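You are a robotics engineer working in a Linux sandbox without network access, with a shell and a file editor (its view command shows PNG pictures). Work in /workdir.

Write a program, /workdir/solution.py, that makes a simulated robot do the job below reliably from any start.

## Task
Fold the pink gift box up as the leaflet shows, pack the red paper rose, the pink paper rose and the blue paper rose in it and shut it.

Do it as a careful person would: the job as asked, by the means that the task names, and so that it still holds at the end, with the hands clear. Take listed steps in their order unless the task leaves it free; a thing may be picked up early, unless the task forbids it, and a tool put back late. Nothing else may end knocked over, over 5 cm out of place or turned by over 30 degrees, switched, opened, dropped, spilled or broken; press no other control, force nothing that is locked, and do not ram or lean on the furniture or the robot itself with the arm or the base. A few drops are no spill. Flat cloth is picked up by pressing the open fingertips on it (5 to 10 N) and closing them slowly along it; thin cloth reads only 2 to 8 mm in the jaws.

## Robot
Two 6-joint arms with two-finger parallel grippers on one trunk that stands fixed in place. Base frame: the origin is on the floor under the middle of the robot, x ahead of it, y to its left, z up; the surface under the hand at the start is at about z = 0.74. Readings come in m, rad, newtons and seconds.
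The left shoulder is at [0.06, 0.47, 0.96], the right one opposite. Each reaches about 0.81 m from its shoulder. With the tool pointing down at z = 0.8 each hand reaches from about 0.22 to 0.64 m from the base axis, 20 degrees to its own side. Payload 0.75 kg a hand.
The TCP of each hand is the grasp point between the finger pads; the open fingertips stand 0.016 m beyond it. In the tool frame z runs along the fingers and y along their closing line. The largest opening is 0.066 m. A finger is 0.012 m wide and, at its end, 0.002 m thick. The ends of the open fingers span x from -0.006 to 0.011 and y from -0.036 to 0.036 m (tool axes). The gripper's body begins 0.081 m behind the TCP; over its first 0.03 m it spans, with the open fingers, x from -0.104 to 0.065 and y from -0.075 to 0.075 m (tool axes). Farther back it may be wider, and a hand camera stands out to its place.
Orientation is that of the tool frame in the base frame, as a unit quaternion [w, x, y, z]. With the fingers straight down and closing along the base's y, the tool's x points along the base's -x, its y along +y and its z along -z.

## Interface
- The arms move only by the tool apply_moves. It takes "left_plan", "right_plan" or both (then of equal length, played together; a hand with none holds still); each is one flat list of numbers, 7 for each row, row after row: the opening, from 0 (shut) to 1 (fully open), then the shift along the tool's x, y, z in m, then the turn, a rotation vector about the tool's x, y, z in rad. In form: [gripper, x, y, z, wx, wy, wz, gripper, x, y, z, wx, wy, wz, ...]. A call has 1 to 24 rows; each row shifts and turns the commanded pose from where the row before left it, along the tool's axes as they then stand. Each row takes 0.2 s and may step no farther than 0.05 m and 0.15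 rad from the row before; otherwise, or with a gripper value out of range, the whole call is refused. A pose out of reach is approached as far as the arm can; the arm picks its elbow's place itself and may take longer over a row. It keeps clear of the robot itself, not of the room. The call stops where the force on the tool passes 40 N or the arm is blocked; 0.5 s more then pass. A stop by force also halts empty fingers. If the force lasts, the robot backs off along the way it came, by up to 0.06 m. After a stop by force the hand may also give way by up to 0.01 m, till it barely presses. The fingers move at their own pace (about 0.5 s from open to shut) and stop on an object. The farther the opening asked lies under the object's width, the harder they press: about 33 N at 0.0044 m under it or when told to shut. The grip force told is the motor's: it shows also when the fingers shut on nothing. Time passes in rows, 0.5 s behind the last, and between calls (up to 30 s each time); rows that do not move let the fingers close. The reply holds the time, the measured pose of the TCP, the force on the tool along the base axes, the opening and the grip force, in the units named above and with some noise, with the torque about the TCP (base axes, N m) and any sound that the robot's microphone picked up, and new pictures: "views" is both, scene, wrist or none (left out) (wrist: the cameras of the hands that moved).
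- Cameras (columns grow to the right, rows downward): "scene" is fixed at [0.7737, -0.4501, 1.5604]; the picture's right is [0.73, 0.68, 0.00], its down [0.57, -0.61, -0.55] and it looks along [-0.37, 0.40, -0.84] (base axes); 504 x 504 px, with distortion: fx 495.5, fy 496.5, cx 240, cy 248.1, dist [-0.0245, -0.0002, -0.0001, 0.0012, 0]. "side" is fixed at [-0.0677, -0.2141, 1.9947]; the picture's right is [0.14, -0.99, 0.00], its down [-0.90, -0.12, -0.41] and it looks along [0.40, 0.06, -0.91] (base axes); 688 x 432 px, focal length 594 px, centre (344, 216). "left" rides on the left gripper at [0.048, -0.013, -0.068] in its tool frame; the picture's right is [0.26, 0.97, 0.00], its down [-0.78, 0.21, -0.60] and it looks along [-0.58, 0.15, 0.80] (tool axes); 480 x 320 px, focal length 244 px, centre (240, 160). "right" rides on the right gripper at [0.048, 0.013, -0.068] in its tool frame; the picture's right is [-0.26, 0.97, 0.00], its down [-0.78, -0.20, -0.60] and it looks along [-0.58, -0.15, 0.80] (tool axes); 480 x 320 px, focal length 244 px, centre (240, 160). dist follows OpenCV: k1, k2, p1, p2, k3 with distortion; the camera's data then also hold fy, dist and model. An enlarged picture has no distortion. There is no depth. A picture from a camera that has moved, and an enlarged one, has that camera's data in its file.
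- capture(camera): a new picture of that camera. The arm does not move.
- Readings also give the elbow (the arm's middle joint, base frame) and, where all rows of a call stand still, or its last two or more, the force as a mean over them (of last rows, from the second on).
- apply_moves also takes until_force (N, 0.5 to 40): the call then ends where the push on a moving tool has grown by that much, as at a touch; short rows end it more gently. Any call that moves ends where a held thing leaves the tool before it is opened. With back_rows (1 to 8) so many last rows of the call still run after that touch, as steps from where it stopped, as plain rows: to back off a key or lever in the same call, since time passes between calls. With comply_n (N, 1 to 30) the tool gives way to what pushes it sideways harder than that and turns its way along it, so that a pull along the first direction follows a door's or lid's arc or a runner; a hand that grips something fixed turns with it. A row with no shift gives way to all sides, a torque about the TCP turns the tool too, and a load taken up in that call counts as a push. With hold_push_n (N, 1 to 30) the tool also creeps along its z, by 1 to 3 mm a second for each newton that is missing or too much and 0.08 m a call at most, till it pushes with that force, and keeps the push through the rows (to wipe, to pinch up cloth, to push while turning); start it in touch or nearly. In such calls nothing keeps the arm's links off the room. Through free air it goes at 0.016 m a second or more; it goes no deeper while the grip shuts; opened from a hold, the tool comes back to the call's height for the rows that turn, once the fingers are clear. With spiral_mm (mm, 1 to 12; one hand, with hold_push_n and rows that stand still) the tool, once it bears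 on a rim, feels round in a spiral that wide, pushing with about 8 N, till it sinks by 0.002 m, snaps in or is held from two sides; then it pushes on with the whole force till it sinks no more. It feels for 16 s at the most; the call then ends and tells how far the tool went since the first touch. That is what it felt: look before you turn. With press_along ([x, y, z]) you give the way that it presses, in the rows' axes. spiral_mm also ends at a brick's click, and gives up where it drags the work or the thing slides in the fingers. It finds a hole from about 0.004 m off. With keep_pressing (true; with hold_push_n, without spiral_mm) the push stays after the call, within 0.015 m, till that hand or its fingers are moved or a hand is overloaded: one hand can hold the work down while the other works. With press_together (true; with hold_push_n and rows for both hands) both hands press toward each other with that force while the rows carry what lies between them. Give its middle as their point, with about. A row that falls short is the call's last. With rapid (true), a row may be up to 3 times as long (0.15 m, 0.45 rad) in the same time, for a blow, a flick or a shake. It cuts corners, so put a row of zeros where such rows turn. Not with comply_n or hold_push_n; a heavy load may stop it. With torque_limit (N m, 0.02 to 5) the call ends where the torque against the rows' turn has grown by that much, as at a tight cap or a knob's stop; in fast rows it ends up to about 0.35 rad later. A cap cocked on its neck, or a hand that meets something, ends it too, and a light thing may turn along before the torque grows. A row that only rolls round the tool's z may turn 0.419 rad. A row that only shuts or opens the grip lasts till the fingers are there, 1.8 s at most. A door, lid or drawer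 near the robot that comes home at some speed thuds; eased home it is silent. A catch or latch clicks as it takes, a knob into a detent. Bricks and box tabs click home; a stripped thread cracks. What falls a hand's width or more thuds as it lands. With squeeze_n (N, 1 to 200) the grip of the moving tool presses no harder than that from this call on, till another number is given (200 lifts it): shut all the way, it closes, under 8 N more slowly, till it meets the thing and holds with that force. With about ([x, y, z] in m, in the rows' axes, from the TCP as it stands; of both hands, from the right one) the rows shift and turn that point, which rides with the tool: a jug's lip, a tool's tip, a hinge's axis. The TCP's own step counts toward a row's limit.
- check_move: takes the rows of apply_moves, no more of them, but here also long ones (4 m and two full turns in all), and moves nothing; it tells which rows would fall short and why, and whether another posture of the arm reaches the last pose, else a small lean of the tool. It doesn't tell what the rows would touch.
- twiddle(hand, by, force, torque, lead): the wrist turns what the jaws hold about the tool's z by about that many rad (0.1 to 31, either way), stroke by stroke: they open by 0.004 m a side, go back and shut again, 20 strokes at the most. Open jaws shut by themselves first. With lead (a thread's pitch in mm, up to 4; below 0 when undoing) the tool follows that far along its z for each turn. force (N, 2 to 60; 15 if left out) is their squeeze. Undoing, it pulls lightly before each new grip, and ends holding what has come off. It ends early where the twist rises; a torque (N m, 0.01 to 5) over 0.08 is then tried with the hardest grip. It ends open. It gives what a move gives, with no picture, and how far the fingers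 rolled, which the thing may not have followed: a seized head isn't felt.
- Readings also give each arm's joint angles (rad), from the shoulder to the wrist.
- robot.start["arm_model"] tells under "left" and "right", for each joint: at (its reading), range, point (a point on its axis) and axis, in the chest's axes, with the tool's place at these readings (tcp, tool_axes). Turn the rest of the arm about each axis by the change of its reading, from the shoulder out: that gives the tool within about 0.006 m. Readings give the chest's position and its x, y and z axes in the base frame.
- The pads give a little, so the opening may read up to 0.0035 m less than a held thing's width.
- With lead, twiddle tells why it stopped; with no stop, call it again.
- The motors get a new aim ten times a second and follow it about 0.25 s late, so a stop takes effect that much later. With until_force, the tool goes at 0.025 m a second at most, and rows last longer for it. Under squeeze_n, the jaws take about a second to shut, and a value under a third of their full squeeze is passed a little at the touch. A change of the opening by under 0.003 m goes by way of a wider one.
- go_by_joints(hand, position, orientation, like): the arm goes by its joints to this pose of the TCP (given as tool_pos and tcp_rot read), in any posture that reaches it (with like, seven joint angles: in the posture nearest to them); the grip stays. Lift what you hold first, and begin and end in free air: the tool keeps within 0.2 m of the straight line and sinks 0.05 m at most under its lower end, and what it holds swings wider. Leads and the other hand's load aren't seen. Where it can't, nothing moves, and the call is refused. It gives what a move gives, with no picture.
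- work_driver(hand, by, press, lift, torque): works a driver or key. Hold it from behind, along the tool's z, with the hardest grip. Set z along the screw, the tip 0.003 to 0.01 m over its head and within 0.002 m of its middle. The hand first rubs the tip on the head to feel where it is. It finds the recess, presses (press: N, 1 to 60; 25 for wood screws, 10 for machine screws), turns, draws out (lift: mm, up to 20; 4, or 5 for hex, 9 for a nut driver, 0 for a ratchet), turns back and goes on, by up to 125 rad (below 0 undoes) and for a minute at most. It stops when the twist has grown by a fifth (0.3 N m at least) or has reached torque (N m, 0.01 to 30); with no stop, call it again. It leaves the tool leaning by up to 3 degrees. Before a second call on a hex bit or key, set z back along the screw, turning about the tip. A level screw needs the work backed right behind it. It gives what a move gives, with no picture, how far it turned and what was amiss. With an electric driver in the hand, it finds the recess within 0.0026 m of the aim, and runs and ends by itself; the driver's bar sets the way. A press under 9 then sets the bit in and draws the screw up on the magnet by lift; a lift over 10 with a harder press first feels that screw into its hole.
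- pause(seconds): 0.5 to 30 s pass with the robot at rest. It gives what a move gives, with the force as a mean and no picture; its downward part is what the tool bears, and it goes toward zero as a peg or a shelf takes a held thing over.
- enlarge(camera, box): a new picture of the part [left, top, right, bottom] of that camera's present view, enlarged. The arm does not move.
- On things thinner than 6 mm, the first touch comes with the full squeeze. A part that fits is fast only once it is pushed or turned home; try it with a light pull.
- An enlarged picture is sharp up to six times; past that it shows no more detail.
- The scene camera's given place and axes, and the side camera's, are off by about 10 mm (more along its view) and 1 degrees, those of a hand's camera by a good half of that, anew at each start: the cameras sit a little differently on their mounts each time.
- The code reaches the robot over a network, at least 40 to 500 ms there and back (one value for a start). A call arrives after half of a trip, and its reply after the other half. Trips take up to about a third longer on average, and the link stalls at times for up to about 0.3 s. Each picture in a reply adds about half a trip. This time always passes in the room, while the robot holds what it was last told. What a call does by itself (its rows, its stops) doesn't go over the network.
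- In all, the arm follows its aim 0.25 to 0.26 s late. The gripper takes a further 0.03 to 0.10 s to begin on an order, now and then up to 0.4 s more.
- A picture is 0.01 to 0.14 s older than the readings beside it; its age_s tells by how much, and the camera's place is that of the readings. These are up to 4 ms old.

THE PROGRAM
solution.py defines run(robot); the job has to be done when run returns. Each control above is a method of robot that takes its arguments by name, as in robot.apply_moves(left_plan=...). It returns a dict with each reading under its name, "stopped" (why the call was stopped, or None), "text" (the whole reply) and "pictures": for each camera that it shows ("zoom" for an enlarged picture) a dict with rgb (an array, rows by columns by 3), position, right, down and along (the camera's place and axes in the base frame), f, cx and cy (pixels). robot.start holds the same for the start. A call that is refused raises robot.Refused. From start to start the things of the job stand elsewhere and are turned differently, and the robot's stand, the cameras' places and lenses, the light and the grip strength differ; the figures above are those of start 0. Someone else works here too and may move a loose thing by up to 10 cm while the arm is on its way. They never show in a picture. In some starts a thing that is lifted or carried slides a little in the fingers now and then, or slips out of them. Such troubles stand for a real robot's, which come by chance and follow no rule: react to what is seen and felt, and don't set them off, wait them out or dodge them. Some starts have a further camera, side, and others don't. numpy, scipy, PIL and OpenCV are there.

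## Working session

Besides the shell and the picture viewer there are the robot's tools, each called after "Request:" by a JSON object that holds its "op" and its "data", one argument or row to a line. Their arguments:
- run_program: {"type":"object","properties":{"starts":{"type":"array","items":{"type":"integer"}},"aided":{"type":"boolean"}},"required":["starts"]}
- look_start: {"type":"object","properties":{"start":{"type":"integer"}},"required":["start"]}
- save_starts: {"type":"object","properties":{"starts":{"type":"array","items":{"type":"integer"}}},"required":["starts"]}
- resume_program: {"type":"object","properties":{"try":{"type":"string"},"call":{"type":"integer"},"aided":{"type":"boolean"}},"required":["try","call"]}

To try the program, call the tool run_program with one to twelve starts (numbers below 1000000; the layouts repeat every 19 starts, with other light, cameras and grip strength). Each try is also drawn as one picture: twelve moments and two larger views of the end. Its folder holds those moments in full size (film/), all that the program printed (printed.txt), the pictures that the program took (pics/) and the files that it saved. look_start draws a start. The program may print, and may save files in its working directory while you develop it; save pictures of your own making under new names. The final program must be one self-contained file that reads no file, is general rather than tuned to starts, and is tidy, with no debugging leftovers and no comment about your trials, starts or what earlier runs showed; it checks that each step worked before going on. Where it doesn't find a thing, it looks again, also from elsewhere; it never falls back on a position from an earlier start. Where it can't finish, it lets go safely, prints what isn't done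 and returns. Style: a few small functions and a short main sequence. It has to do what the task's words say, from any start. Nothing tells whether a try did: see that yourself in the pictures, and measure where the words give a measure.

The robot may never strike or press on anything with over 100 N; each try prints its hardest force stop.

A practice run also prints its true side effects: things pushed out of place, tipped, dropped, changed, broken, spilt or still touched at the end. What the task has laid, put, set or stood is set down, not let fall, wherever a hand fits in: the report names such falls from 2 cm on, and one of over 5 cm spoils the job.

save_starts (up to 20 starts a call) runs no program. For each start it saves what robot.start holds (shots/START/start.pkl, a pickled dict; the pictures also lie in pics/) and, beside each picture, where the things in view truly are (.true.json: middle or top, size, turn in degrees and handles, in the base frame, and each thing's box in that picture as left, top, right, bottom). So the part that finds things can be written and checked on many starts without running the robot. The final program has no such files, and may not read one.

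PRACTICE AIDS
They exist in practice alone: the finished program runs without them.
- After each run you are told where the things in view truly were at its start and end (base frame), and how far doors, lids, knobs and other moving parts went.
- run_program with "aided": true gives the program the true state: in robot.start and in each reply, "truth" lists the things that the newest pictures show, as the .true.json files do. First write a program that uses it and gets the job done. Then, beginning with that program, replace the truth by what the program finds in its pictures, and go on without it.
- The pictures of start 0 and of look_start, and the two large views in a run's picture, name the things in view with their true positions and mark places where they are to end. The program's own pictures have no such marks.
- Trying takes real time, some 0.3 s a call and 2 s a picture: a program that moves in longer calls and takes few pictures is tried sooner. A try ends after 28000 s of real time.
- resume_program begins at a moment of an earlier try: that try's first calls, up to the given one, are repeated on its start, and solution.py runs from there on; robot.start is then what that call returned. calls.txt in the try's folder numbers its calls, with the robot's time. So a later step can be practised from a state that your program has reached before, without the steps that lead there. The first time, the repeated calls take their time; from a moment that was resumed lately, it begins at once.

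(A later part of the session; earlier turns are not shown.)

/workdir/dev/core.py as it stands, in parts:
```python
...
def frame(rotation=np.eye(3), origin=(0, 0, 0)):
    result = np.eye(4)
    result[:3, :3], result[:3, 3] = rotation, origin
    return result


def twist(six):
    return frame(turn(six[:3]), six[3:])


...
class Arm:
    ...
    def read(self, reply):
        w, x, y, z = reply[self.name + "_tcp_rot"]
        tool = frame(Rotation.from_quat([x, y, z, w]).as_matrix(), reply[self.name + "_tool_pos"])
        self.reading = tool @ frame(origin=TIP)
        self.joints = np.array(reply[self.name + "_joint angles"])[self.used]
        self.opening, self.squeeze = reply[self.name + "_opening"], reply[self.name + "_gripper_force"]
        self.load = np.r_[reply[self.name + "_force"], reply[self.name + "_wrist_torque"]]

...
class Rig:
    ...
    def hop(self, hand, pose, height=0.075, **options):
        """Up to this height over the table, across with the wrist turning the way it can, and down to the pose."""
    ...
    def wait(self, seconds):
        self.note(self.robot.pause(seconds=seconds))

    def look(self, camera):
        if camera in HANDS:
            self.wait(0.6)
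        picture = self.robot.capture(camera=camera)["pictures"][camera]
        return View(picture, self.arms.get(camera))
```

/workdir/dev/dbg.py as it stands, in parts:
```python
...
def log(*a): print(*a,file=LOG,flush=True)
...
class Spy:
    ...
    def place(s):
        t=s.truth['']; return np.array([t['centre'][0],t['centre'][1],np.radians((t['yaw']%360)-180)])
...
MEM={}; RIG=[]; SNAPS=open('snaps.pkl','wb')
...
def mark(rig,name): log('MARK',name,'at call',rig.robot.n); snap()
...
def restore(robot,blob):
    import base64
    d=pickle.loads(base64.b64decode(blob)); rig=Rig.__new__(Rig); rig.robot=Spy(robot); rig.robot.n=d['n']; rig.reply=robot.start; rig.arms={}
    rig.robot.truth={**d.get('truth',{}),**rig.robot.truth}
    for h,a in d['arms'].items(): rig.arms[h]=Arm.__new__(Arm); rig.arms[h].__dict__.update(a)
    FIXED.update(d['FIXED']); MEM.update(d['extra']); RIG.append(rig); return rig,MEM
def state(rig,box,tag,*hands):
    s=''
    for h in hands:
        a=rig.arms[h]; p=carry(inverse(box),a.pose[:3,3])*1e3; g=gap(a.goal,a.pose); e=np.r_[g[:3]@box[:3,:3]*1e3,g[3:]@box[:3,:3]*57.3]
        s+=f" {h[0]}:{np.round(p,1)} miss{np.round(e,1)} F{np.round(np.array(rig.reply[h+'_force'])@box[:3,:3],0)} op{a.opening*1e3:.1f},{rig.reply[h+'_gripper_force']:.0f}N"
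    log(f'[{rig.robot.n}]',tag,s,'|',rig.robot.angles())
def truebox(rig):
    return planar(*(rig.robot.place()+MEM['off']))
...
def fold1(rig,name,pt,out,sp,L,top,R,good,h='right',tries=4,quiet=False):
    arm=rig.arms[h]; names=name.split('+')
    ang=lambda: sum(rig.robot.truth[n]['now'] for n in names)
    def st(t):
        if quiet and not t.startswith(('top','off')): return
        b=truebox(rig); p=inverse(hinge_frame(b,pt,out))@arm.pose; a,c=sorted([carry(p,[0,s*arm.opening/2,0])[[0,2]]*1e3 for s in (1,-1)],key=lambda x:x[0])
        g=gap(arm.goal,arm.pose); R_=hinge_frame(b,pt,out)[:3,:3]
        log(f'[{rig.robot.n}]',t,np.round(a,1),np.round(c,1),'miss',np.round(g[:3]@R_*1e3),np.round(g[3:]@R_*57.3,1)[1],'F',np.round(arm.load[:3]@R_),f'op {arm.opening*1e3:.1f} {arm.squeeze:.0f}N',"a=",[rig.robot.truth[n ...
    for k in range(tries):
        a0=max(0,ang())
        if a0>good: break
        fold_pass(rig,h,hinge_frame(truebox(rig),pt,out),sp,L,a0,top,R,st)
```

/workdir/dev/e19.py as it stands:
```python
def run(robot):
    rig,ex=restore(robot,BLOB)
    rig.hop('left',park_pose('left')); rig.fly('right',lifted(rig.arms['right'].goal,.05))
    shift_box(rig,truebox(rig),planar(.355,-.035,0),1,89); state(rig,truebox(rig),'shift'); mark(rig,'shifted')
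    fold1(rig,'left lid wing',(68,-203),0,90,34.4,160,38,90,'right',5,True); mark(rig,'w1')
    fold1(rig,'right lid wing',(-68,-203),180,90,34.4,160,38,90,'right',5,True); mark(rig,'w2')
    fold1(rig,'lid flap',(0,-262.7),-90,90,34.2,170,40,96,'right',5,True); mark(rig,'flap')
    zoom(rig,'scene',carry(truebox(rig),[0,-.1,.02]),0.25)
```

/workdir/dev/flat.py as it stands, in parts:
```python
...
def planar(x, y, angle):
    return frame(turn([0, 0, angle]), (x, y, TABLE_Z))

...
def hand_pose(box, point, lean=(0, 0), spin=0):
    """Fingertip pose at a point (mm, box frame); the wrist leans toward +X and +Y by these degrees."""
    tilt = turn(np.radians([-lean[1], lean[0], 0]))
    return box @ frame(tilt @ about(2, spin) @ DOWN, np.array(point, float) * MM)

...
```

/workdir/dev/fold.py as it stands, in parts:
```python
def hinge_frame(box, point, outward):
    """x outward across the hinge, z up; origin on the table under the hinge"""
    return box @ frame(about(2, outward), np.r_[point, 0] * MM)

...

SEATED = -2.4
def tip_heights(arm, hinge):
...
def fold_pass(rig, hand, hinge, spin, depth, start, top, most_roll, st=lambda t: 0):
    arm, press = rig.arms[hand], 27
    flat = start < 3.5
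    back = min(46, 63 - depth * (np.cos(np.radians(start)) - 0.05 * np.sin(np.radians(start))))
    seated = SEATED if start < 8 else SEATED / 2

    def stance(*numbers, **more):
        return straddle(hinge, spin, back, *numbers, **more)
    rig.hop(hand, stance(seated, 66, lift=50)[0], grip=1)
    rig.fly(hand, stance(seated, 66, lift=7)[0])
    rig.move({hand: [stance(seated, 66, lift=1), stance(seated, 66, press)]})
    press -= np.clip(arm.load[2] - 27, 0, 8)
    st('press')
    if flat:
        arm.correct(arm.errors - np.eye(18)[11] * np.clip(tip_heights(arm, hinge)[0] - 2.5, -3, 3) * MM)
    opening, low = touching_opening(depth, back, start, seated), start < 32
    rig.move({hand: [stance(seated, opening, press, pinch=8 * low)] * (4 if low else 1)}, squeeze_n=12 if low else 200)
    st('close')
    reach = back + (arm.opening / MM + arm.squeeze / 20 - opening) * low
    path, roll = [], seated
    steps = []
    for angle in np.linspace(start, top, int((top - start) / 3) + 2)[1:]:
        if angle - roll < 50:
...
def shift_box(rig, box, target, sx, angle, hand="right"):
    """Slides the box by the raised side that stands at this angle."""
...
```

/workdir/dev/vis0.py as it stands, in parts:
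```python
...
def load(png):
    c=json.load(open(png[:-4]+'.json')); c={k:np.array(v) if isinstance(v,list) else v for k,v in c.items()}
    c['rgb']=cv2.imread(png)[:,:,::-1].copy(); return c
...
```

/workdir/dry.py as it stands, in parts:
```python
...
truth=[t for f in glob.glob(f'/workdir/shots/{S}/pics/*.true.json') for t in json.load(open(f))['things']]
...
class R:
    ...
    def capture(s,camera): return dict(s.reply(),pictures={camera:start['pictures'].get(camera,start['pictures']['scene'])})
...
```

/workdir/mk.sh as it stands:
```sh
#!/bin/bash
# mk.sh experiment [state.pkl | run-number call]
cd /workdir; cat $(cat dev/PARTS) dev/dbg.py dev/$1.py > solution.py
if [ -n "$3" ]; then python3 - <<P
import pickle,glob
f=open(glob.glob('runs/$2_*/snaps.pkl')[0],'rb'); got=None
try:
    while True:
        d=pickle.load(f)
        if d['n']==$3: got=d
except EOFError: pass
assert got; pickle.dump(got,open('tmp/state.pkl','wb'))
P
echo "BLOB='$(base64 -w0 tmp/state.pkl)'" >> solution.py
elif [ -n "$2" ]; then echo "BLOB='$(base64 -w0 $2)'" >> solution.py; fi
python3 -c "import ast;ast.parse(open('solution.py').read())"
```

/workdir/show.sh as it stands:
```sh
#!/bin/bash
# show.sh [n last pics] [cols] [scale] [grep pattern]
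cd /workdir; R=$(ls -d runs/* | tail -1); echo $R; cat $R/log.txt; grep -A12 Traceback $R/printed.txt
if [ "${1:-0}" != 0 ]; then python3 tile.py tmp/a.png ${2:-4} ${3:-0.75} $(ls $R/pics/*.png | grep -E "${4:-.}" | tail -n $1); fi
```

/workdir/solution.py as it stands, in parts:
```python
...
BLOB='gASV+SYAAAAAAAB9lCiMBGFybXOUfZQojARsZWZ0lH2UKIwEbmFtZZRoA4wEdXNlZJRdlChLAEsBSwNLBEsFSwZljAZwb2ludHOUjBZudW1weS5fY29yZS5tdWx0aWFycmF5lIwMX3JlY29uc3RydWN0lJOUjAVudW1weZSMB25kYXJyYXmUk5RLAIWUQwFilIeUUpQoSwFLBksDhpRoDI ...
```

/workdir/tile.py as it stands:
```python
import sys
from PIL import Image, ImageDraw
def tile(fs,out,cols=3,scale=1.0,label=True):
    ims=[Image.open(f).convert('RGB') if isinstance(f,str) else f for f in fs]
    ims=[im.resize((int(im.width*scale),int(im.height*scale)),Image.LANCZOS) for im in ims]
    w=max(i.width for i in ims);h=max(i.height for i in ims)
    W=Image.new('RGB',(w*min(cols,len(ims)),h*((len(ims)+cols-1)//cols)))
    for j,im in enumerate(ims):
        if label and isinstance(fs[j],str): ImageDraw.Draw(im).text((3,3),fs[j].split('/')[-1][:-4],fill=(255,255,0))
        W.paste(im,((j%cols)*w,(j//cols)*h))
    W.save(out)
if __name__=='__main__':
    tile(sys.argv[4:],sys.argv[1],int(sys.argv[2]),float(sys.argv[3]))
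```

```bash
cd /workdir; ./show.sh 1 1 1.3 2>&1 | cut -c1-200
```

```text
runs/051_start1
[332] shift  | Ls=89.3 Rs=91.5 LB=86.9 RB=86.9 fw=89.3 wt=89.5 iw=89.5 box=[0.352, -0.031, 0.742],180.0,0
MARK shifted at call 332
[338] top [39. 49. 74.] reach 28.6 [-27.9   3.3] [ 8.3 31.4] miss [-4. -3. -1.] 0.8 F [ 3.  2. 19.] op 45.8 0N a= [28.8] [0.353, -0.032] 179.0
[340] off [-27.1  47.9] [38.8 46.7] miss [-3. -1. -5.] 1.0 F [-4. -4.  0.] op 65.9 0N a= [28.8] [0.352, -0.033] 179.0
[345] top [ 33.  14. 160.] reach 35.9 [4.7 9.1] [24.3 22.3] miss [ 8. -4.  9.] -1.2 F [ 8. -0. 28.] op 23.7 31N a= [48.5] [0.33, -0.031] 176.0
[352] off [-0.  50.7] [65.6 50.2] miss [-2.  4. -2.] 0.4 F [-5. -3.  1.] op 65.7 0N a= [35.1] [0.329, -0.03] 176.0
[358] top [ 33.  14. 160.] reach 35.8 [-26.4   3.1] [-15.2  10.1] miss [-1. -8. -0.] 0.7 F [ 5.  1. 18.] op 13.2 0N a= [147.4] [0.324, -0.03] 175.0
[360] off [-25.7  50.6] [40.3 49.8] miss [-2.  1. -2.] 0.7 F [-4. -3.  0.] op 66.0 0N a= [84.5] [0.322, -0.029] 175.0
[366] top [ 20.  23. 160.] reach 46.0 [-44.9   2.7] [-23.7  10.1] miss [-6. -8. -1.] 0.7 F [ 2.  2. 20.] op 22.4 0N a= [160.8] [0.32, -0.032] 174.0
[368] off [-39.5  52.2] [26.5 51.4] miss [-3. -2. -1.] 0.7 F [-4. -4.  0.] op 66.0 0N a= [95.1] [0.317, -0.033] 174.0
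MARK w1 at call 368
   call 371 ["right hand out of reach, approached as far as the arm can: row 1 (row 1: the arm would meet the robot's body; short by 0.007 m and 0.0 rad)"]
   call 372 ["right hand out of reach, approached as far as the arm can: row 1 (row 1: the arm would meet the robot's body; short by 0.029 m and 0.0 rad)"]
   call 373 ["right hand out of reach, approached as far as the arm can: row 1 (row 1: the arm would meet the robot's body; short by 0.018 m and 0.0 rad)"]
   call 374 ["right hand out of reach, approached as far as the arm can: row 1 (row 1: the arm would meet the robot's body; short by 0.003 m and 0.0 rad)"]
   call 375 ["right hand out of reach, approached as far as the arm can: row 1 (row 1: the arm would meet the robot's body; short by 0.003 m and 0.017 rad)"]
[375] top [39. 50. 80.] reach 33.0 [-27.   68.9] [38.9 66. ] miss [ 1.  1. 58.] 0.6 F [0. 1. 2.] op 66.0 0N a= [0.2] [0.317, -0.033] 174.0
[377] off [-26.1 112.9] [ 39.8 112.1] miss [ 1. -5. 60.] 0.7 F [-2. -5. -2.] op 66.0 0N a= [0.2] [0.317, -0.033] 174.0
   call 379 ["right hand out of reach, approached as far as the arm can: row 2 (row 2: the arm would meet the robot's body; short by 0.011 m and 0.0 rad)"]
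   call 380 ["right hand out of reach, approached as far as the arm can: row 1 (row 1: the arm would meet the robot's body; short by 0.029 m and 0.0 rad)"]
   call 381 ["right hand out of reach, approached as far as the arm can: row 1 (row 1: the arm would meet the robot's body; short by 0.007 m and 0.0 rad)"]
   call 382 ["right hand out of reach, approached as far as the arm can: row 1 (row 1: the arm would meet the robot's body; short by 0.006 m and 0.017 rad)"]
[382] top [39. 50. 80.] reach 33.0 [-26.1  69.3] [39.8 65.7] miss [ 1.  5. 53.] 1.2 F [-2.  0.  3.] op 66.0 0N a= [0.2] [0.317, -0.033] 174.0
[384] off [-26.  107.2] [ 39.9 105.6] miss [ 1. -2. 54.] 1.4 F [-2. -4. -1.] op 66.0 0N a= [0.2] [0.317, -0.033] 174.0
   call 386 ["right hand out of reach, approached as far as the arm can: row 2 (row 2: the arm would meet the robot's body; short by 0.012 m and 0.0 rad)"]
   call 387 ["right hand out of reach, approached as far as the arm can: row 1 (row 1: the arm would meet the robot's body; short by 0.027 m and 0.0 rad)"]
   call 388 ["right hand out of reach, approached as far as the arm can: row 1 (row 1: the arm would meet the robot's body; short by 0.006 m and 0.0 rad)"]
   call 389 ["right hand out of reach, approached as far as the arm can: row 1 (row 1: the arm would meet the robot's body; short by 0.006 m and 0.017 rad)"]
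[389] top [39. 50. 80.] reach 33.0 [-26.1  65.1] [39.8 61.3] miss [ 1.  7. 49.] 1.2 F [1. 1. 0.] op 66.0 0N a= [0.2] [0.317, -0.033] 174.0
[391] off [-24.7 104.2] [ 41.3 102.5] miss [ 2.  0. 51.] 1.5 F [-3. -4. -1.] op 66.0 0N a= [0.2] [0.317, -0.033] 174.0
   call 393 ["right hand out of reach, approached as far as the arm can: row 2 (row 2: the arm would meet the robot's body; short by 0.01 m and 0.0 rad)"]
   call 394 ["right hand out of reach, approached as far as the arm can: row 1 (row 1: the arm would meet the robot's body; short by 0.027 m and 0.0 rad)"]
   call 395 ["right hand out of reach, approached as far as the arm can: row 1 (row 1: the arm would meet the robot's body; short by 0.006 m and 0.0 rad)"]
   call 396 ["right hand out of reach, approached as far as the arm can: row 1 (row 1: the arm would meet the robot's body; short by 0.005 m and 0.017 rad)"]
[396] top [39. 50. 80.] reach 33.0 [-26.6  61.9] [39.3 58.1] miss [ 1.  7. 46.] 1.2 F [-1. -1.  2.] op 66.0 0N a= [0.2] [0.317, -0.033] 174.0
[398] off [-24.8 101. ] [40.9 99.6] miss [ 2.  0. 48.] 1.2 F [-3. -4. -0.] op 65.7 0N a= [0.2] [0.317, -0.033] 174.0
   call 400 ["right hand out of reach, approached as far as the arm can: row 2 (row 2: the arm would meet the robot's body; short by 0.017 m and 0.0 rad)"]
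   call 401 ["right hand out of reach, approached as far as the arm can: row 1 (row 1: the arm would meet the robot's body; short by 0.018 m and 0.0 rad)"]
   call 402 ["right hand out of reach, approached as far as the arm can: row 1 (row 1: the arm would meet the robot's body; short by 0.005 m and 0.0 rad)"]
   call 403 ["right hand out of reach, approached as far as the arm can: row 2 (row 2: the arm would meet the robot's body; short by 0.005 m and 0.017 rad)"]
[403] top [39. 50. 80.] reach 32.7 [-29.6  49.6] [36.  46.7] miss [-2.  9. 42.] 1.2 F [1. 2. 2.] op 65.7 0N a= [0.2] [0.317, -0.033] 174.0
[405] off [-26.5  99.2] [39.1 97.1] miss [ 1. -0. 46.] 1.8 F [-2. -4. -1.] op 65.6 0N a= [0.2] [0.317, -0.033] 174.0
MARK w2 at call 405
[411] top [41. 44. 69.] reach 20.8 [-23.5  -7.3] [ 7.8 20.6] miss [  3.  -3. -11.] -0.4 F [ 4. -2.  2.] op 41.9 0N a= [0.8] [0.317, -0.033] 174.0
[413] off [-29.3  53.6] [36.7 53.7] miss [-4. -1.  1.] -0.1 F [-4.  3. -2.] op 66.0 0N a= [0.8] [0.317, -0.031] 174.0
[418] top [41. 45. 69.] reach 21.5 [-14.4  -5.4] [15.5 21.6] miss [  6.  -3. -10.] -1.4 F [ 8. -3. 10.] op 40.3 0N a= [0.8] [0.318, -0.026] 174.0
[420] off [-22.5  51.1] [43.6 51.1] miss [-6. -3. -1.] -0.0 F [-3.  3. -3.] op 66.1 0N a= [0.8] [0.321, -0.02] 174.0
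[425] top [40. 45. 69.] reach 21.7 [-19.8  -2.7] [10.3 24. ] miss [ 9. -3. -7.] -1.1 F [ 8. -6. 13.] op 40.2 0N a= [0.8] [0.322, -0.023] 174.0
[427] off [-28.2  53.4] [37.2 53.5] miss [-5. -4.  1.] -0.1 F [-4.  4. -3.] op 65.4 0N a= [0.8] [0.325, -0.016] 174.0
   call 432 STOPPED stopped in row 14 (right hand): the held thing left the tool; the commanded pose is now the measured one
[432] top [42. 45. 75.] reach 24.7 [-0.4  0.4] [30.1 29.8] miss [0. 0. 0.] 0.0 F [-1.  0. 11.] op 42.4 0N a= [35.0] [0.327, 0.001] 174.0
[434] off [-7.1 51.1] [59.1 50.5] miss [-2. -1. -2.] 0.5 F [-4.  5. -2.] op 66.2 0N a= [35.0] [0.331, 0.006] 174.0
[441] top [ 20.  11. 170.] reach 36.0 [-28.   -0.3] [-14.8   4.6] miss [ 7. -4. -3.] -0.6 F [ 3. -1. 27.] op 14.1 13N a= [156.6] [0.331, 0.007] 174.0
[443] off [-30.1  51.6] [36.  51.9] miss [-1. -1. -1.] -0.2 F [-4.  3. -3.] op 66.1 0N a= [92.5] [0.333, 0.011] 174.0
MARK flap at call 443
```

```bash
cd /workdir; python3 - <<'E'
s=open('dev/dbg.py').read()
s=s.replace("""        a0=max(0,ang())
        if a0>good: break
""","""        rig.robot.capture(camera=h); rig.wait(.5); rig.robot.capture(camera='scene')
        a0=max(0,ang()); log('   angle',a0)
        if a0>good: break
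""")
open('dev/dbg.py','w').write(s)
s=open('dev/fold.py').read()
s=s.replace("    if flat:\n        arm.correct","    if flat and arm.load[2] > 15:\n        arm.correct")
open('dev/fold.py','w').write(s)
s=open('dev/e19.py').read()
s=s.replace("planar(.355,-.035,0)","planar(.38,-.025,0)").replace(",5,True",",4,True")
open('dev/e19.py','w').write(s)
E
./mk.sh e19 049 321; python3 dry.py 1 2>&1 | tail -3
```

```text
dry ok
```

Request:
{"op": "resume_program", "data": {
  "try": "049_start1",
  "call": 321,
  "aided": true
}}

```text
start 1: the program ran to its end; ended at 852 s after 122 calls; force stops 2, the hardest at 45 N; side effects: gift flap is still touched; picture: runs/052_start1/film.png
truly, at the start (base frame, m): pink gift box middle [0.354, -0.061, 0.741], turned 171.0 degrees; paper rose middle [0.533, 0.154, 0.753], turned -14.0 degrees; pink gift box inside top [0.354, -0.063, 0.743], turned 171.0 degrees; paper rose middle [0.345, 0.172, 0.754], turned 61.0 degrees; paper rose middle [0.631, 0.075, 0.754], turned 99.0 degrees; glue applicator middle [0.52, 0.275, 0.804], turned -90.0 degrees; fringed pompom middle [0.39, 0.3, 0.751], turned 90.0 degrees; pink gift box inner wall middle [0.378, 0.084, 0.741], turned to 0.0 degrees (shut 90.0, open 0.0); pink gift box wall top middle [0.374, 0.06, 0.741], turned to 0.0 degrees (shut 90.0, open 0.0); pink gift box back wall middle [0.338, -0.158, 0.741], turned to -0.0 degrees (shut 90.0, open 0.0); pink gift box right back ear middle [0.247, -0.143, 0.741], turned to 0.0 degrees (shut 90.0, open 0.0); pink gift box front wall middle [0.37, 0.036, 0.741], turned to -0.0 degrees (shut 90.0, open 0.0); pink gift box right front ear middle [0.278, 0.052, 0.741], turned to -0.0 degrees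 (shut 90.0, open 0.0); pink gift box right side middle [0.262, -0.047, 0.741], turned to -0.0 degrees (shut 90.0, open 0.0); pink gift box left back ear middle [0.43, -0.173, 0.741], turned to 0.0 degrees (shut 90.0, open 0.0); pink gift box lid middle [0.324, -0.25, 0.741], turned to 0.0 degrees (shut 90.0, open 0.0)
truly, at the end (base frame, m): pink gift box middle [0.353, -0.013, 0.742], turned 174.0 degrees; paper rose middle [0.533, 0.154, 0.753], turned -14.0 degrees; pink gift box inside top [0.353, -0.014, 0.743], turned 174.0 degrees; paper rose middle [0.441, 0.219, 0.754], turned 61.0 degrees; paper rose middle [0.631, 0.075, 0.754], turned 99.0 degrees; pink gift box lid flap middle [0.325, -0.264, 0.756], turned to 123.3 degrees (shut 90.0, open 0.0); pink gift box lid middle [0.332, -0.203, 0.741], turned to -0.0 degrees (shut 90.0, open 0.0); pink gift box left lid wing middle [0.397, -0.213, 0.758], turned to 94.6 degrees (shut 90.0, open 0.0); pink gift box right lid wing middle [0.249, -0.196, 0.742], turned to 0.8 degrees (shut 90.0, open 0.0); pink gift box back wall middle [0.342, -0.11, 0.741], turned to -0.0 degrees (shut 90.0, open 0.0); pink gift box left back ear middle [0.392, -0.092, 0.763], turned to 86.7 degrees (shut 90.0, open 0.0); pink gift box right back ear middle [0.299, -0.081, 0.762], turned to 86.6 degrees (shut 90.0, open 0.0); pink gift box left side middle [0.425, -0.021, 0.763], turned to 89.3 degrees (shut 90.0, open 0.0); pink gift box right side middle [0.283, -0.005, 0.763], turned to 91.4 degrees (shut 90.0, open 0.0); fringed pompom middle [0.39, 0.3, 0.751], turned 90.0 degrees; glue applicator middle [0.52, 0.275, 0.804], turned -90.0 degrees
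truly, parts that move: pink gift box inner wall turns from 90 (shut) to 0 (open) degrees: 0 at the start, 0 to 89.7 on the way, 89.7 at the end; pink gift box wall top turns from 90 (shut) to 0 (open) degrees: 0 at the start, 0 to 89.6 on the way, 89.5 at the end; pink gift box back wall turns from 90 (shut) to 0 (open) degrees: -0 at the start, -0.5 to 0.1 on the way, -0 at the end; pink gift box right back ear turns from 90 (shut) to 0 (open) degrees: 0 at the start, 0 to 86.9 on the way, 86.6 at the end; pink gift box front wall turns from 90 (shut) to 0 (open) degrees: -0 at the start, -0 to 89.3 on the way, 89.3 at the end; pink gift box right front ear turns from 90 (shut) to 0 (open) degrees: -0 at the start, -0 to -0 on the way, -0 at the end; pink gift box right side turns from 90 (shut) to 0 (open) degrees: -0 at the start, -0 to 91.5 on the way, 91.4 at the end; pink gift box left back ear turns from 90 (shut) to 0 (open) degrees: 0 at the start, 0 to 87 on the way, 86.7 at the end
```

```bash
cd /workdir; ./show.sh 9 3 0.8 'right|zoom' 2>&1 | cut -c1-200 | head -50
```

```text
runs/052_start1
[332] shift  | Ls=89.4 Rs=91.5 LB=86.9 RB=86.9 fw=89.3 wt=89.5 iw=89.5 box=[0.376, -0.021, 0.741],-180.0,0
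MARK shifted at call 332
   angle 0.1
[341] top [38. 49. 74.] reach 28.8 [-29.6   2.8] [ 6.8 30.9] miss [-3. -4. -2.] 0.8 F [ 6.  3. 16.] op 46.0 0N a= [30.8] [0.376, -0.022] 180.0
[343] off [-29.7  48.3] [36.3 47.1] miss [-4.  0. -5.] 1.1 F [-6. -5.  0.] op 66.0 0N a= [30.8] [0.375, -0.022] 180.0
   angle 30.8
   call 351 STOPPED stopped in row 15 (right hand): the force on the tool passed its limit at 40 N (the readings are from after the stop); the commanded pose is now the measured one
[351] top [ 37.  12. 160.] reach 33.6 [-18.2   3.6] [ 9.1 25.1] miss [0. 0. 0.] 0.0 F [0. 0. 1.] op 34.7 1N a= [82.6] [0.372, -0.021] 178.0
[353] off [-5.6 49.5] [60.4 48.7] miss [-3. -2. -3.] 0.6 F [-5. -4.  2.] op 66.2 0N a= [43.1] [0.362, -0.018] 175.0
   angle 43.1
[362] top [ 27.  17. 160.] reach 39.1 [-23.6   2.8] [-9.3 10.1] miss [ 3. -6. -1.] 0.3 F [ 6.  1. 18.] op 16.1 0N a= [139.1] [0.358, -0.018] 173.0
[364] off [-20.1  53.1] [45.6 53. ] miss [ 1. -1.  1.] 0.1 F [-5. -3.  0.] op 65.7 0N a= [81.3] [0.353, -0.018] 173.0
   angle 81.3
[373] top [ 20.  23. 160.] reach 46.0 [-44.    2.6] [-22.9  10.3] miss [ 0. -1. -1.] -0.1 F [ 1.  2. 18.] op 22.4 0N a= [159.9] [0.353, -0.019] 173.0
[375] off [-41.6  52.4] [24.6 52.6] miss [ 0. -2. -0.] -0.2 F [-4. -3.  0.] op 66.2 0N a= [94.8] [0.35, -0.019] 173.0
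MARK w1 at call 375
   angle 0.4
   call 383 ["right hand out of reach, approached as far as the arm can: row 1 (row 1: the arm would meet the robot's body; short by 0.008 m and 0.017 rad)"]
   call 384 ["right hand out of reach, approached as far as the arm can: row 3 (row 3: the arm would meet the robot's body; short by 0.004 m and 0.017 rad)"]
[385] top [40. 47. 74.] reach 26.8 [-17.7   3.1] [16.6 32.3] miss [ 6.  9. -1.] -0.5 F [5. 5. 6.] op 45.1 0N a= [0.4] [0.353, -0.016] 173.0
[387] off [-17.9  60.9] [47.9 61. ] miss [1. 3. 8.] -0.1 F [-4. -5. -3.] op 65.8 0N a= [0.5] [0.355, -0.015] 174.0
   angle 0.5
[395] top [39. 49. 77.] reach 30.5 [-31.    3.4] [ 4.8 32.6] miss [ 1.  1. -1.] -0.5 F [ 3.  4. 20.] op 46.2 0N a= [0.2] [0.353, -0.015] 173.0
[397] off [-29.7  52.7] [36.  52.6] miss [-1. -1.  0.] 0.1 F [-4. -5. -2.] op 65.7 0N a= [0.6] [0.353, -0.015] 174.0
   angle 0.6
[405] top [39. 49. 77.] reach 29.6 [-30.1   3.2] [ 4.7 32.3] miss [ 2.  1. -1.] -0.5 F [ 3.  5. 19.] op 45.3 0N a= [0.2] [0.351, -0.013] 173.0
[407] off [-32.8  53.9] [33.  53.7] miss [ 0. -2.  1.] 0.2 F [-3. -5. -3.] op 65.8 0N a= [0.5] [0.351, -0.013] 173.0
   angle 0.5
   call 413 ["right hand out of reach, approached as far as the arm can: row 1 (row 1: the arm would meet the robot's body; short by 0.008 m and 0.017 rad)"]
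   call 414 ["right hand out of reach, approached as far as the arm can: row 4 (row 4: the arm would meet the robot's body; short by 0.004 m and 0.017 rad)"]
[415] top [39. 47. 68.] reach 24.0 [-25.3   5.2] [ 9.8 33.3] miss [1. 5. 1.] -0.1 F [5. 3. 2.] op 45.0 0N a= [0.5] [0.351, -0.013] 173.0
[417] off [-26.5  63.5] [39.  63.5] miss [-1. -2. 11.] -0.0 F [-3. -5. -2.] op 65.5 0N a= [0.5] [0.353, -0.012] 173.0
MARK w2 at call 417
   angle 0.4
[426] top [41. 47. 78.] reach 27.5 [-26.6   3.6] [ 5.2 32.3] miss [ 2. -1. -1.] -0.8 F [ 2. -2. 20.] op 42.9 0N a= [11.1] [0.353, -0.014] 173.0
[428] off [-29.1  53.2] [36.6 53.3] miss [0. 1. 1.] -0.0 F [-4.  5. -3.] op 65.7 0N a= [11.1] [0.353, -0.014] 173.0
   angle 11.1
[437] top [ 31.  11. 161.] reach 28.8 [-22.1   3.3] [-11.8   9.7] miss [ 6. -0.  0.] -0.5 F [ 6. -2. 37.] op 12.1 0N a= [148.1] [0.353, -0.013] 174.0
   call 439 STOPPED stopped in row 2 (right hand): the force on the tool passed its limit at 45 N (the readings are from after the stop); the commanded pose is now the measured one
[439] off [-20.4   4.6] [-7.4 12.8] miss [0. 0. 0.] 0.0 F [ 2. -1.  2.] op 15.4 1N a= [125.4] [0.353, -0.013] 174.0
   angle 123.4
MARK flap at call 442
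```

View /workdir/tmp/a.png

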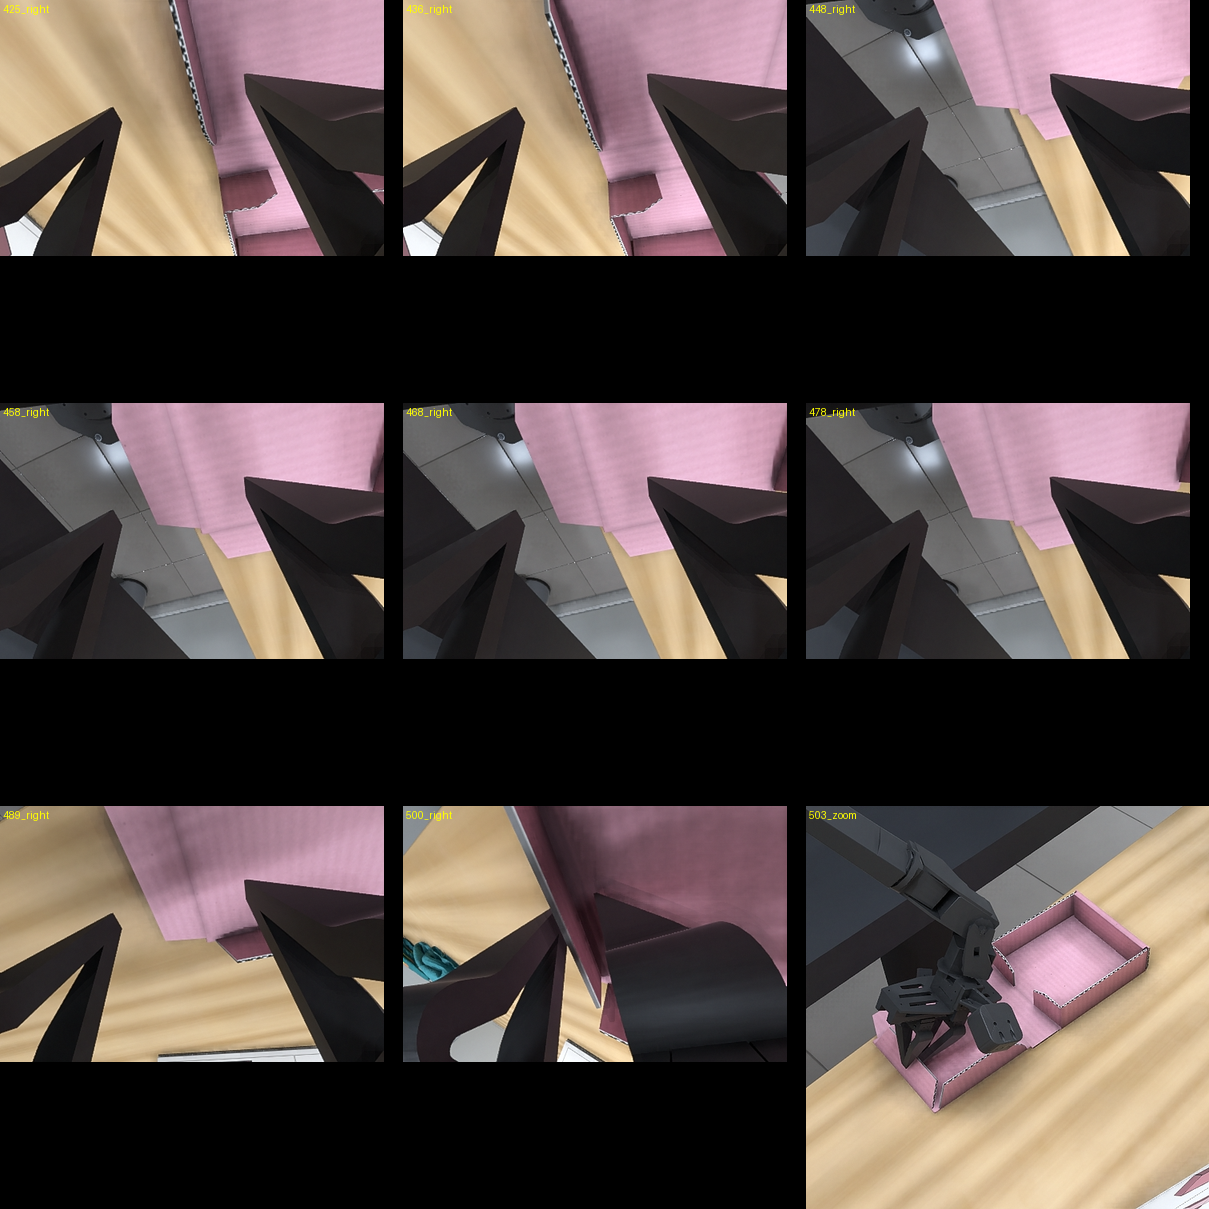

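```bash
cd /workdir; python3 - <<'E'
s=open('dev/dbg.py').read()
s=s.replace("""        rig.robot.capture(camera=h); rig.wait(.5); rig.robot.capture(camera='scene')
""","""        peek(rig,h,hand_pose(hinge_frame(truebox(rig),pt,out),(10,0,125),(0,0),sp)@frame(origin=(.05,0,0)),name)
""")
s+='''
VIEWS=open('looks.pkl','wb')
def record(rig,view,tag):
    rig.wait(.5)
    pickle.dump(dict(picture=view.picture,pose=view.pose,opening=getattr(view,'opening',None),hand=view.arm and view.arm.name,camera=view.arm and view.arm.camera@twist(view.arm.errors[12:]),tag=tag,n=rig.robot.n,box=rig.robot.place()+MEM.get('off',0),
        angles={k:t['now'] for k,t in rig.robot.truth.items() if 'now' in t},fresh=set(rig.robot.fresh)),VIEWS); VIEWS.flush()
def peek(rig,h,pose,tag):
    rig.hop(h,pose,grip=1); rig.robot.fresh=set(); record(rig,rig.look(h),tag)
'''
open('dev/dbg.py','w').write(s)
s=open('dev/fold.py').read()
s=s.replace("SEATED = -2.4","SEATED = -3.0").replace("seated = SEATED if start < 8 else SEATED / 2","seated = SEATED if start < 8 else -1.1")
open('dev/fold.py','w').write(s)
E
cat > dev/e19.py <<'E'
def run(robot):
    rig,ex=restore(robot,BLOB)
    shift_box(rig,truebox(rig),planar(.385,-.025,0),1,89); state(rig,truebox(rig),'shift'); mark(rig,'shifted')
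    fold1(rig,'right lid wing',(-68,-203),180,-90,34.4,160,38,90,'right',5,False); mark(rig,'w2')
    fold1(rig,'lid flap',(0,-262.7),-90,90,34.2,170,40,96,'right',5,True); mark(rig,'flap')
E
./mk.sh e19 052 375; python3 dry.py 1 2>&1 | tail -3; python3 - <<'E'
import pickle
for i in range(19):
    s=pickle.load(open(f'/workdir/shots/{i}/start.pkl','rb'))
    print(i,[(c,p['rgb'].shape[:2],round(p['f']),'dist' in p) for c,p in s['pictures'].items()])
E
```

```text
dry ok
0 [('scene', (504, 504), 496, True), ('right', (320, 480), 244, False), ('left', (320, 480), 244, False), ('side', (432, 688), 594, False)]
1 [('scene', (504, 504), 487, True), ('right', (320, 480), 244, False), ('left', (320, 480), 244, False), ('side', (432, 688), 569, False)]
2 [('scene', (504, 504), 611, True), ('right', (320, 480), 244, False), ('left', (320, 480), 244, False), ('side', (432, 688), 519, False)]
3 [('scene', (504, 504), 457, True), ('right', (320, 480), 244, False), ('left', (320, 480), 244, False), ('side', (432, 688), 403, False)]
4 [('scene', (504, 504), 438, True), ('right', (320, 480), 244, False), ('left', (320, 480), 244, False), ('side', (432, 688), 594, False)]
5 [('scene', (504, 504), 484, True), ('right', (320, 480), 244, False), ('left', (320, 480), 244, False), ('side', (432, 688), 502, False)]
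6 [('scene', (504, 504), 682, True), ('right', (320, 480), 244, False), ('left', (320, 480), 244, False), ('side', (432, 688), 463, False)]
7 [('scene', (504, 504), 616, True), ('right', (320, 480), 244, False), ('left', (320, 480), 244, False), ('side', (432, 688), 548, False)]
8 [('scene', (504, 504), 519, True), ('right', (320, 480), 244, False), ('left', (320, 480), 244, False), ('side', (432, 688), 594, False)]
9 [('scene', (504, 504), 474, True), ('right', (320, 480), 244, False), ('left', (320, 480), 244, False), ('side', (432, 688), 594, False)]
10 [('scene', (504, 504), 682, True), ('right', (320, 480), 244, False), ('left', (320, 480), 244, False), ('side', (432, 688), 389, False)]
11 [('scene', (504, 504), 513, True), ('right', (320, 480), 244, False), ('left', (320, 480), 244, False), ('side', (432, 688), 483, False)]
12 [('scene', (504, 504), 616, True), ('right', (320, 480), 244, False), ('left', (320, 480), 244, False), ('side', (432, 688), 594, False)]
13 [('scene', (504, 504), 682, True), ('right', (320, 480), 244, False), ('left', (320, 480), 244, False), ('side', (432, 688), 489, False)]
14 [('scene', (504, 504), 516, True), ('right', (320, 480), 244, False), ('left', (320, 480), 244, False), ('side', (432, 688), 594, False)]
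15 [('scene', (504, 504), 682, True), ('right', (320, 480), 244, False), ('left', (320, 480), 244, False), ('side', (432, 688), 443, False)]
16 [('scene', (504, 504), 539, True), ('right', (320, 480), 244, False), ('left', (320, 480), 244, False), ('side', (432, 688), 508, False)]
17 [('scene', (504, 504), 612, True), ('right', (320, 480), 244, False), ('left', (320, 480), 244, False), ('side', (432, 688), 412, False)]
18 [('scene', (504, 504), 583, True), ('right', (320, 480), 244, False), ('left', (320, 480), 244, False), ('side', (432, 688), 391, False)]
```

Request:
{"op": "resume_program", "data": {
  "try": "052_start1",
  "call": 375,
  "aided": true
}}

```text
start 1: the program ran to its end; ended at 920 s after 109 calls; force stops 2, the hardest at 40 N; side effects: none; picture: runs/053_start1/film.png
truly, at the start (base frame, m): pink gift box middle [0.354, -0.061, 0.741], turned 171.0 degrees; paper rose middle [0.533, 0.154, 0.753], turned -14.0 degrees; pink gift box inside top [0.354, -0.063, 0.743], turned 171.0 degrees; paper rose middle [0.345, 0.172, 0.754], turned 61.0 degrees; paper rose middle [0.631, 0.075, 0.754], turned 99.0 degrees; glue applicator middle [0.52, 0.275, 0.804], turned -90.0 degrees; fringed pompom middle [0.39, 0.3, 0.751], turned 90.0 degrees; pink gift box inner wall middle [0.378, 0.084, 0.741], turned to 0.0 degrees (shut 90.0, open 0.0); pink gift box wall top middle [0.374, 0.06, 0.741], turned to 0.0 degrees (shut 90.0, open 0.0); pink gift box back wall middle [0.338, -0.158, 0.741], turned to -0.0 degrees (shut 90.0, open 0.0); pink gift box right back ear middle [0.247, -0.143, 0.741], turned to 0.0 degrees (shut 90.0, open 0.0); pink gift box front wall middle [0.37, 0.036, 0.741], turned to -0.0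 degrees (shut 90.0, open 0.0); pink gift box right front ear middle [0.278, 0.052, 0.741], turned to -0.0 degrees (shut 90.0, open 0.0); pink gift box right side middle [0.262, -0.047, 0.741], turned to -0.0 degrees (shut 90.0, open 0.0); pink gift box left back ear middle [0.43, -0.173, 0.741], turned to 0.0 degrees (shut 90.0, open 0.0); pink gift box lid middle [0.324, -0.25, 0.741], turned to 0.0 degrees (shut 90.0, open 0.0)
truly, at the end (base frame, m): pink gift box middle [0.386, 0.004, 0.742], turned 180.0 degrees; paper rose middle [0.533, 0.154, 0.753], turned -14.0 degrees; pink gift box inside top [0.386, 0.002, 0.743], turned 180.0 degrees; paper rose middle [0.441, 0.219, 0.754], turned 61.0 degrees; paper rose middle [0.631, 0.075, 0.754], turned 99.0 degrees; pink gift box lid flap middle [0.385, -0.255, 0.758], turned to 101.2 degrees (shut 90.0, open 0.0); pink gift box right lid wing middle [0.32, -0.19, 0.758], turned to 94.8 degrees (shut 90.0, open 0.0); pink gift box lid middle [0.386, -0.187, 0.741], turned to 0.0 degrees (shut 90.0, open 0.0); pink gift box left lid wing middle [0.454, -0.19, 0.758], turned to 83.7 degrees (shut 90.0, open 0.0); pink gift box back wall middle [0.386, -0.094, 0.742], turned to -0.0 degrees (shut 90.0, open 0.0); pink gift box right back ear middle [0.339, -0.071, 0.762], turned to 86.3 degrees (shut 90.0, open 0.0); pink gift box left back ear middle [0.433, -0.071, 0.763], turned to 86.4 degrees (shut 90.0, open 0.0); fringed pompom middle [0.39, 0.3, 0.751], turned 90.0 degrees; glue applicator middle [0.52, 0.275, 0.804], turned -90.0 degrees; pink gift box right side middle [0.315, 0.004, 0.763], turned to 91.4 degrees (shut 90.0, open 0.0); pink gift box wall top middle [0.386, 0.078, 0.785], turned to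 89.1 degrees (shut 90.0, open 0.0)
truly, parts that move: pink gift box inner wall turns from 90 (shut) to 0 (open) degrees: 0 at the start, 0 to 89.8 on the way, 89.8 at the end; pink gift box wall top turns from 90 (shut) to 0 (open) degrees: 0 at the start, 0 to 89.6 on the way, 89.1 at the end; pink gift box back wall turns from 90 (shut) to 0 (open) degrees: -0 at the start, -1.1 to 0.1 on the way, -0 at the end; pink gift box right back ear turns from 90 (shut) to 0 (open) degrees: 0 at the start, 0 to 86.9 on the way, 86.3 at the end; pink gift box front wall turns from 90 (shut) to 0 (open) degrees: -0 at the start, -0 to 89.3 on the way, 89.3 at the end; pink gift box right front ear turns from 90 (shut) to 0 (open) degrees: -0 at the start, -0 to -0 on the way, -0 at the end; pink gift box right side turns from 90 (shut) to 0 (open) degrees: -0 at the start, -0 to 91.5 on the way, 91.4 at the end; pink gift box left back ear turns from 90 (shut) to 0 (open) degrees: 0 at the start, 0 to 87 on the way, 86.4 at the end
```

```bash
cd /workdir; ./show.sh 9 3 0.8 'right|zoom' 2>&1 | cut -c1-170 | head -50
```

```text
runs/053_start1
[382] shift  | Ls=89.2 Rs=91.5 LB=86.8 RB=86.7 fw=89.3 wt=89.3 iw=89.7 Lw=94.8 box=[0.382, -0.024, 0.742],-180.0,0
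MARK shifted at call 382
   angle 0.4
[391] press [-26.3   2.2] [39.1 -0.8] miss [1. 1. 0.] -0.4 F [-2. -3. 23.] op 65.5 0N a= [0.4] [0.382, -0.024] -180.0
[392] close [-26.3   2. ] [33.5 -0.8] miss [ 2.  1. -0.] -0.4 F [ 2. -2. 24.] op 59.9 10N a= [0.5] [0.38, -0.025] -180.0
[393] top [39. 48. 74.] reach 27.5 [-26.9   3. ] [ 7.1 31.6] miss [ 3.  2. -1.] -0.6 F [ 5.  2. 19.] op 44.4 0N a= [0.4] [0.378, -0.025] 180.0
[395] off [-31.5  54.2] [34.  54.4] miss [-1.  1.  2.] -0.2 F [-4. -5. -2.] op 65.5 0N a= [0.6] [0.378, -0.025] 180.0
   angle 0.6
[404] press [-24.1   2. ] [41.2 -0.8] miss [ 2.  2. -0.] -0.6 F [ 5.  4. 21.] op 65.3 0N a= [0.6] [0.379, -0.025] -180.0
[405] close [-23.9   2.5] [33.8  0.1] miss [0. 2. 1.] -0.6 F [ 6.  5. 25.] op 57.7 10N a= [1.0] [0.379, -0.025] -180.0
[406] top [39. 47. 71.] reach 25.2 [-23.    3.4] [10.  31.3] miss [ 2.  2. -1.] -0.8 F [ 4.  2. 21.] op 43.2 0N a= [29.9] [0.379, -0.025] -180.0
[408] off [-27.  53.] [38.8 53.6] miss [-1. -1.  1.] -0.5 F [-3. -4. -3.] op 65.8 0N a= [29.9] [0.379, -0.024] -180.0
   angle 29.9
[417] press [-31.8   2.8] [33.9  1.7] miss [ 1. -0.  0.] -0.2 F [-1.  1. 20.] op 65.7 0N a= [29.9] [0.379, -0.024] -180.0
[418] close [-31.8   2.7] [27.8  1.8] miss [ 1. -0.  0.] -0.2 F [-0.  1. 20.] op 59.7 10N a= [30.2] [0.378, -0.024] -180.0
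[419] top [ 37.  12. 160.] reach 32.7 [-22.3   3.2] [-13.8   9.9] miss [11. -1. -0.] -1.9 F [ 7.  1. 29.] op 10.8 0N a= [146.7] [0.378, -0.024] -180.0
[421] off [-25.9  52.9] [39.8 53. ] miss [ 2. -1.  0.] -0.1 F [-4. -4. -2.] op 65.7 0N a= [86.1] [0.384, -0.022] -180.0
   angle 86.1
[430] press [-45.    2.8] [21.   1.7] miss [-0.  0.  0.] -0.1 F [-0.  0. 22.] op 66.1 0N a= [86.0] [0.384, -0.022] -180.0
[431] close [-43.3   2.5] [2.4 1.9] miss [3. 1. 0.] -0.4 F [ 5.  3. 25.] op 45.7 0N a= [86.0] [0.382, -0.022] -180.0
[432] top [ 20.  23. 160.] reach 46.0 [-43.1   2.8] [-23.2  10.1] miss [ 3.  1. -0.] -0.1 F [ 0. -2. 29.] op 21.2 0N a= [159.7] [0.382, -0.022] -180.0
[434] off [-43.3  51.3] [22.5 51.3] miss [ 0.  0. -1.] -0.0 F [-4. -5. -3.] op 65.8 0N a= [94.8] [0.385, -0.021] -180.0
   angle 94.8
MARK w2 at call 439
   angle 0.8
[450] top [41. 47. 78.] reach 28.2 [-7.8  3.6] [19.  27.4] miss [ 5. -1. -3.] -1.0 F [ 5. -3. 20.] op 35.8 0N a= [66.0] [0.385, -0.011] -180.0
   call 452 STOPPED stopped in row 1 (right hand): the held thing left the tool; the commanded pose is now the measured one
[452] off [-8.3  3.6] [24.8 33.9] miss [0. 0. 0.] 0.0 F [-1.  1.  6.] op 44.9 0N a= [36.1] [0.385, -0.011] -180.0
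   angle 36.1
[464] top [ 19.  12. 170.] reach 36.4 [-25.7   2.5] [-11.7   7.4] miss [ 9. -2.  0.] -0.2 F [ 1. -0. 32.] op 14.8 14N a= [153.2] [0.385, -0.009] 180.0
   call 466 STOPPED stopped in row 3 (right hand): the force on the tool passed its limit at 40 N (the readings are from after the stop); the commanded pose is now the me
[466] off [-19.1   4.3] [-0.3 10.9] miss [0. 0. 0.] 0.0 F [ 3. -2.  2.] op 20.0 0N a= [102.6] [0.386, -0.003] 180.0
   angle 90.7
[477] top [ 11.  21. 170.] reach 46.0 [-42.    2.5] [-22.7   6.4] miss [ 4.  0. -0.] -0.5 F [-0.  1. 25.] op 19.7 0N a= [169.5] [0.386, 0.001] 180.0
[479] off [-42.8  52.8] [23.  53.2] miss [1. 1. 0.] -0.4 F [-3.  6. -2.] op 65.8 0N a= [101.2] [0.386, 0.004] 180.0
   angle 101.2
MARK flap at call 484
```

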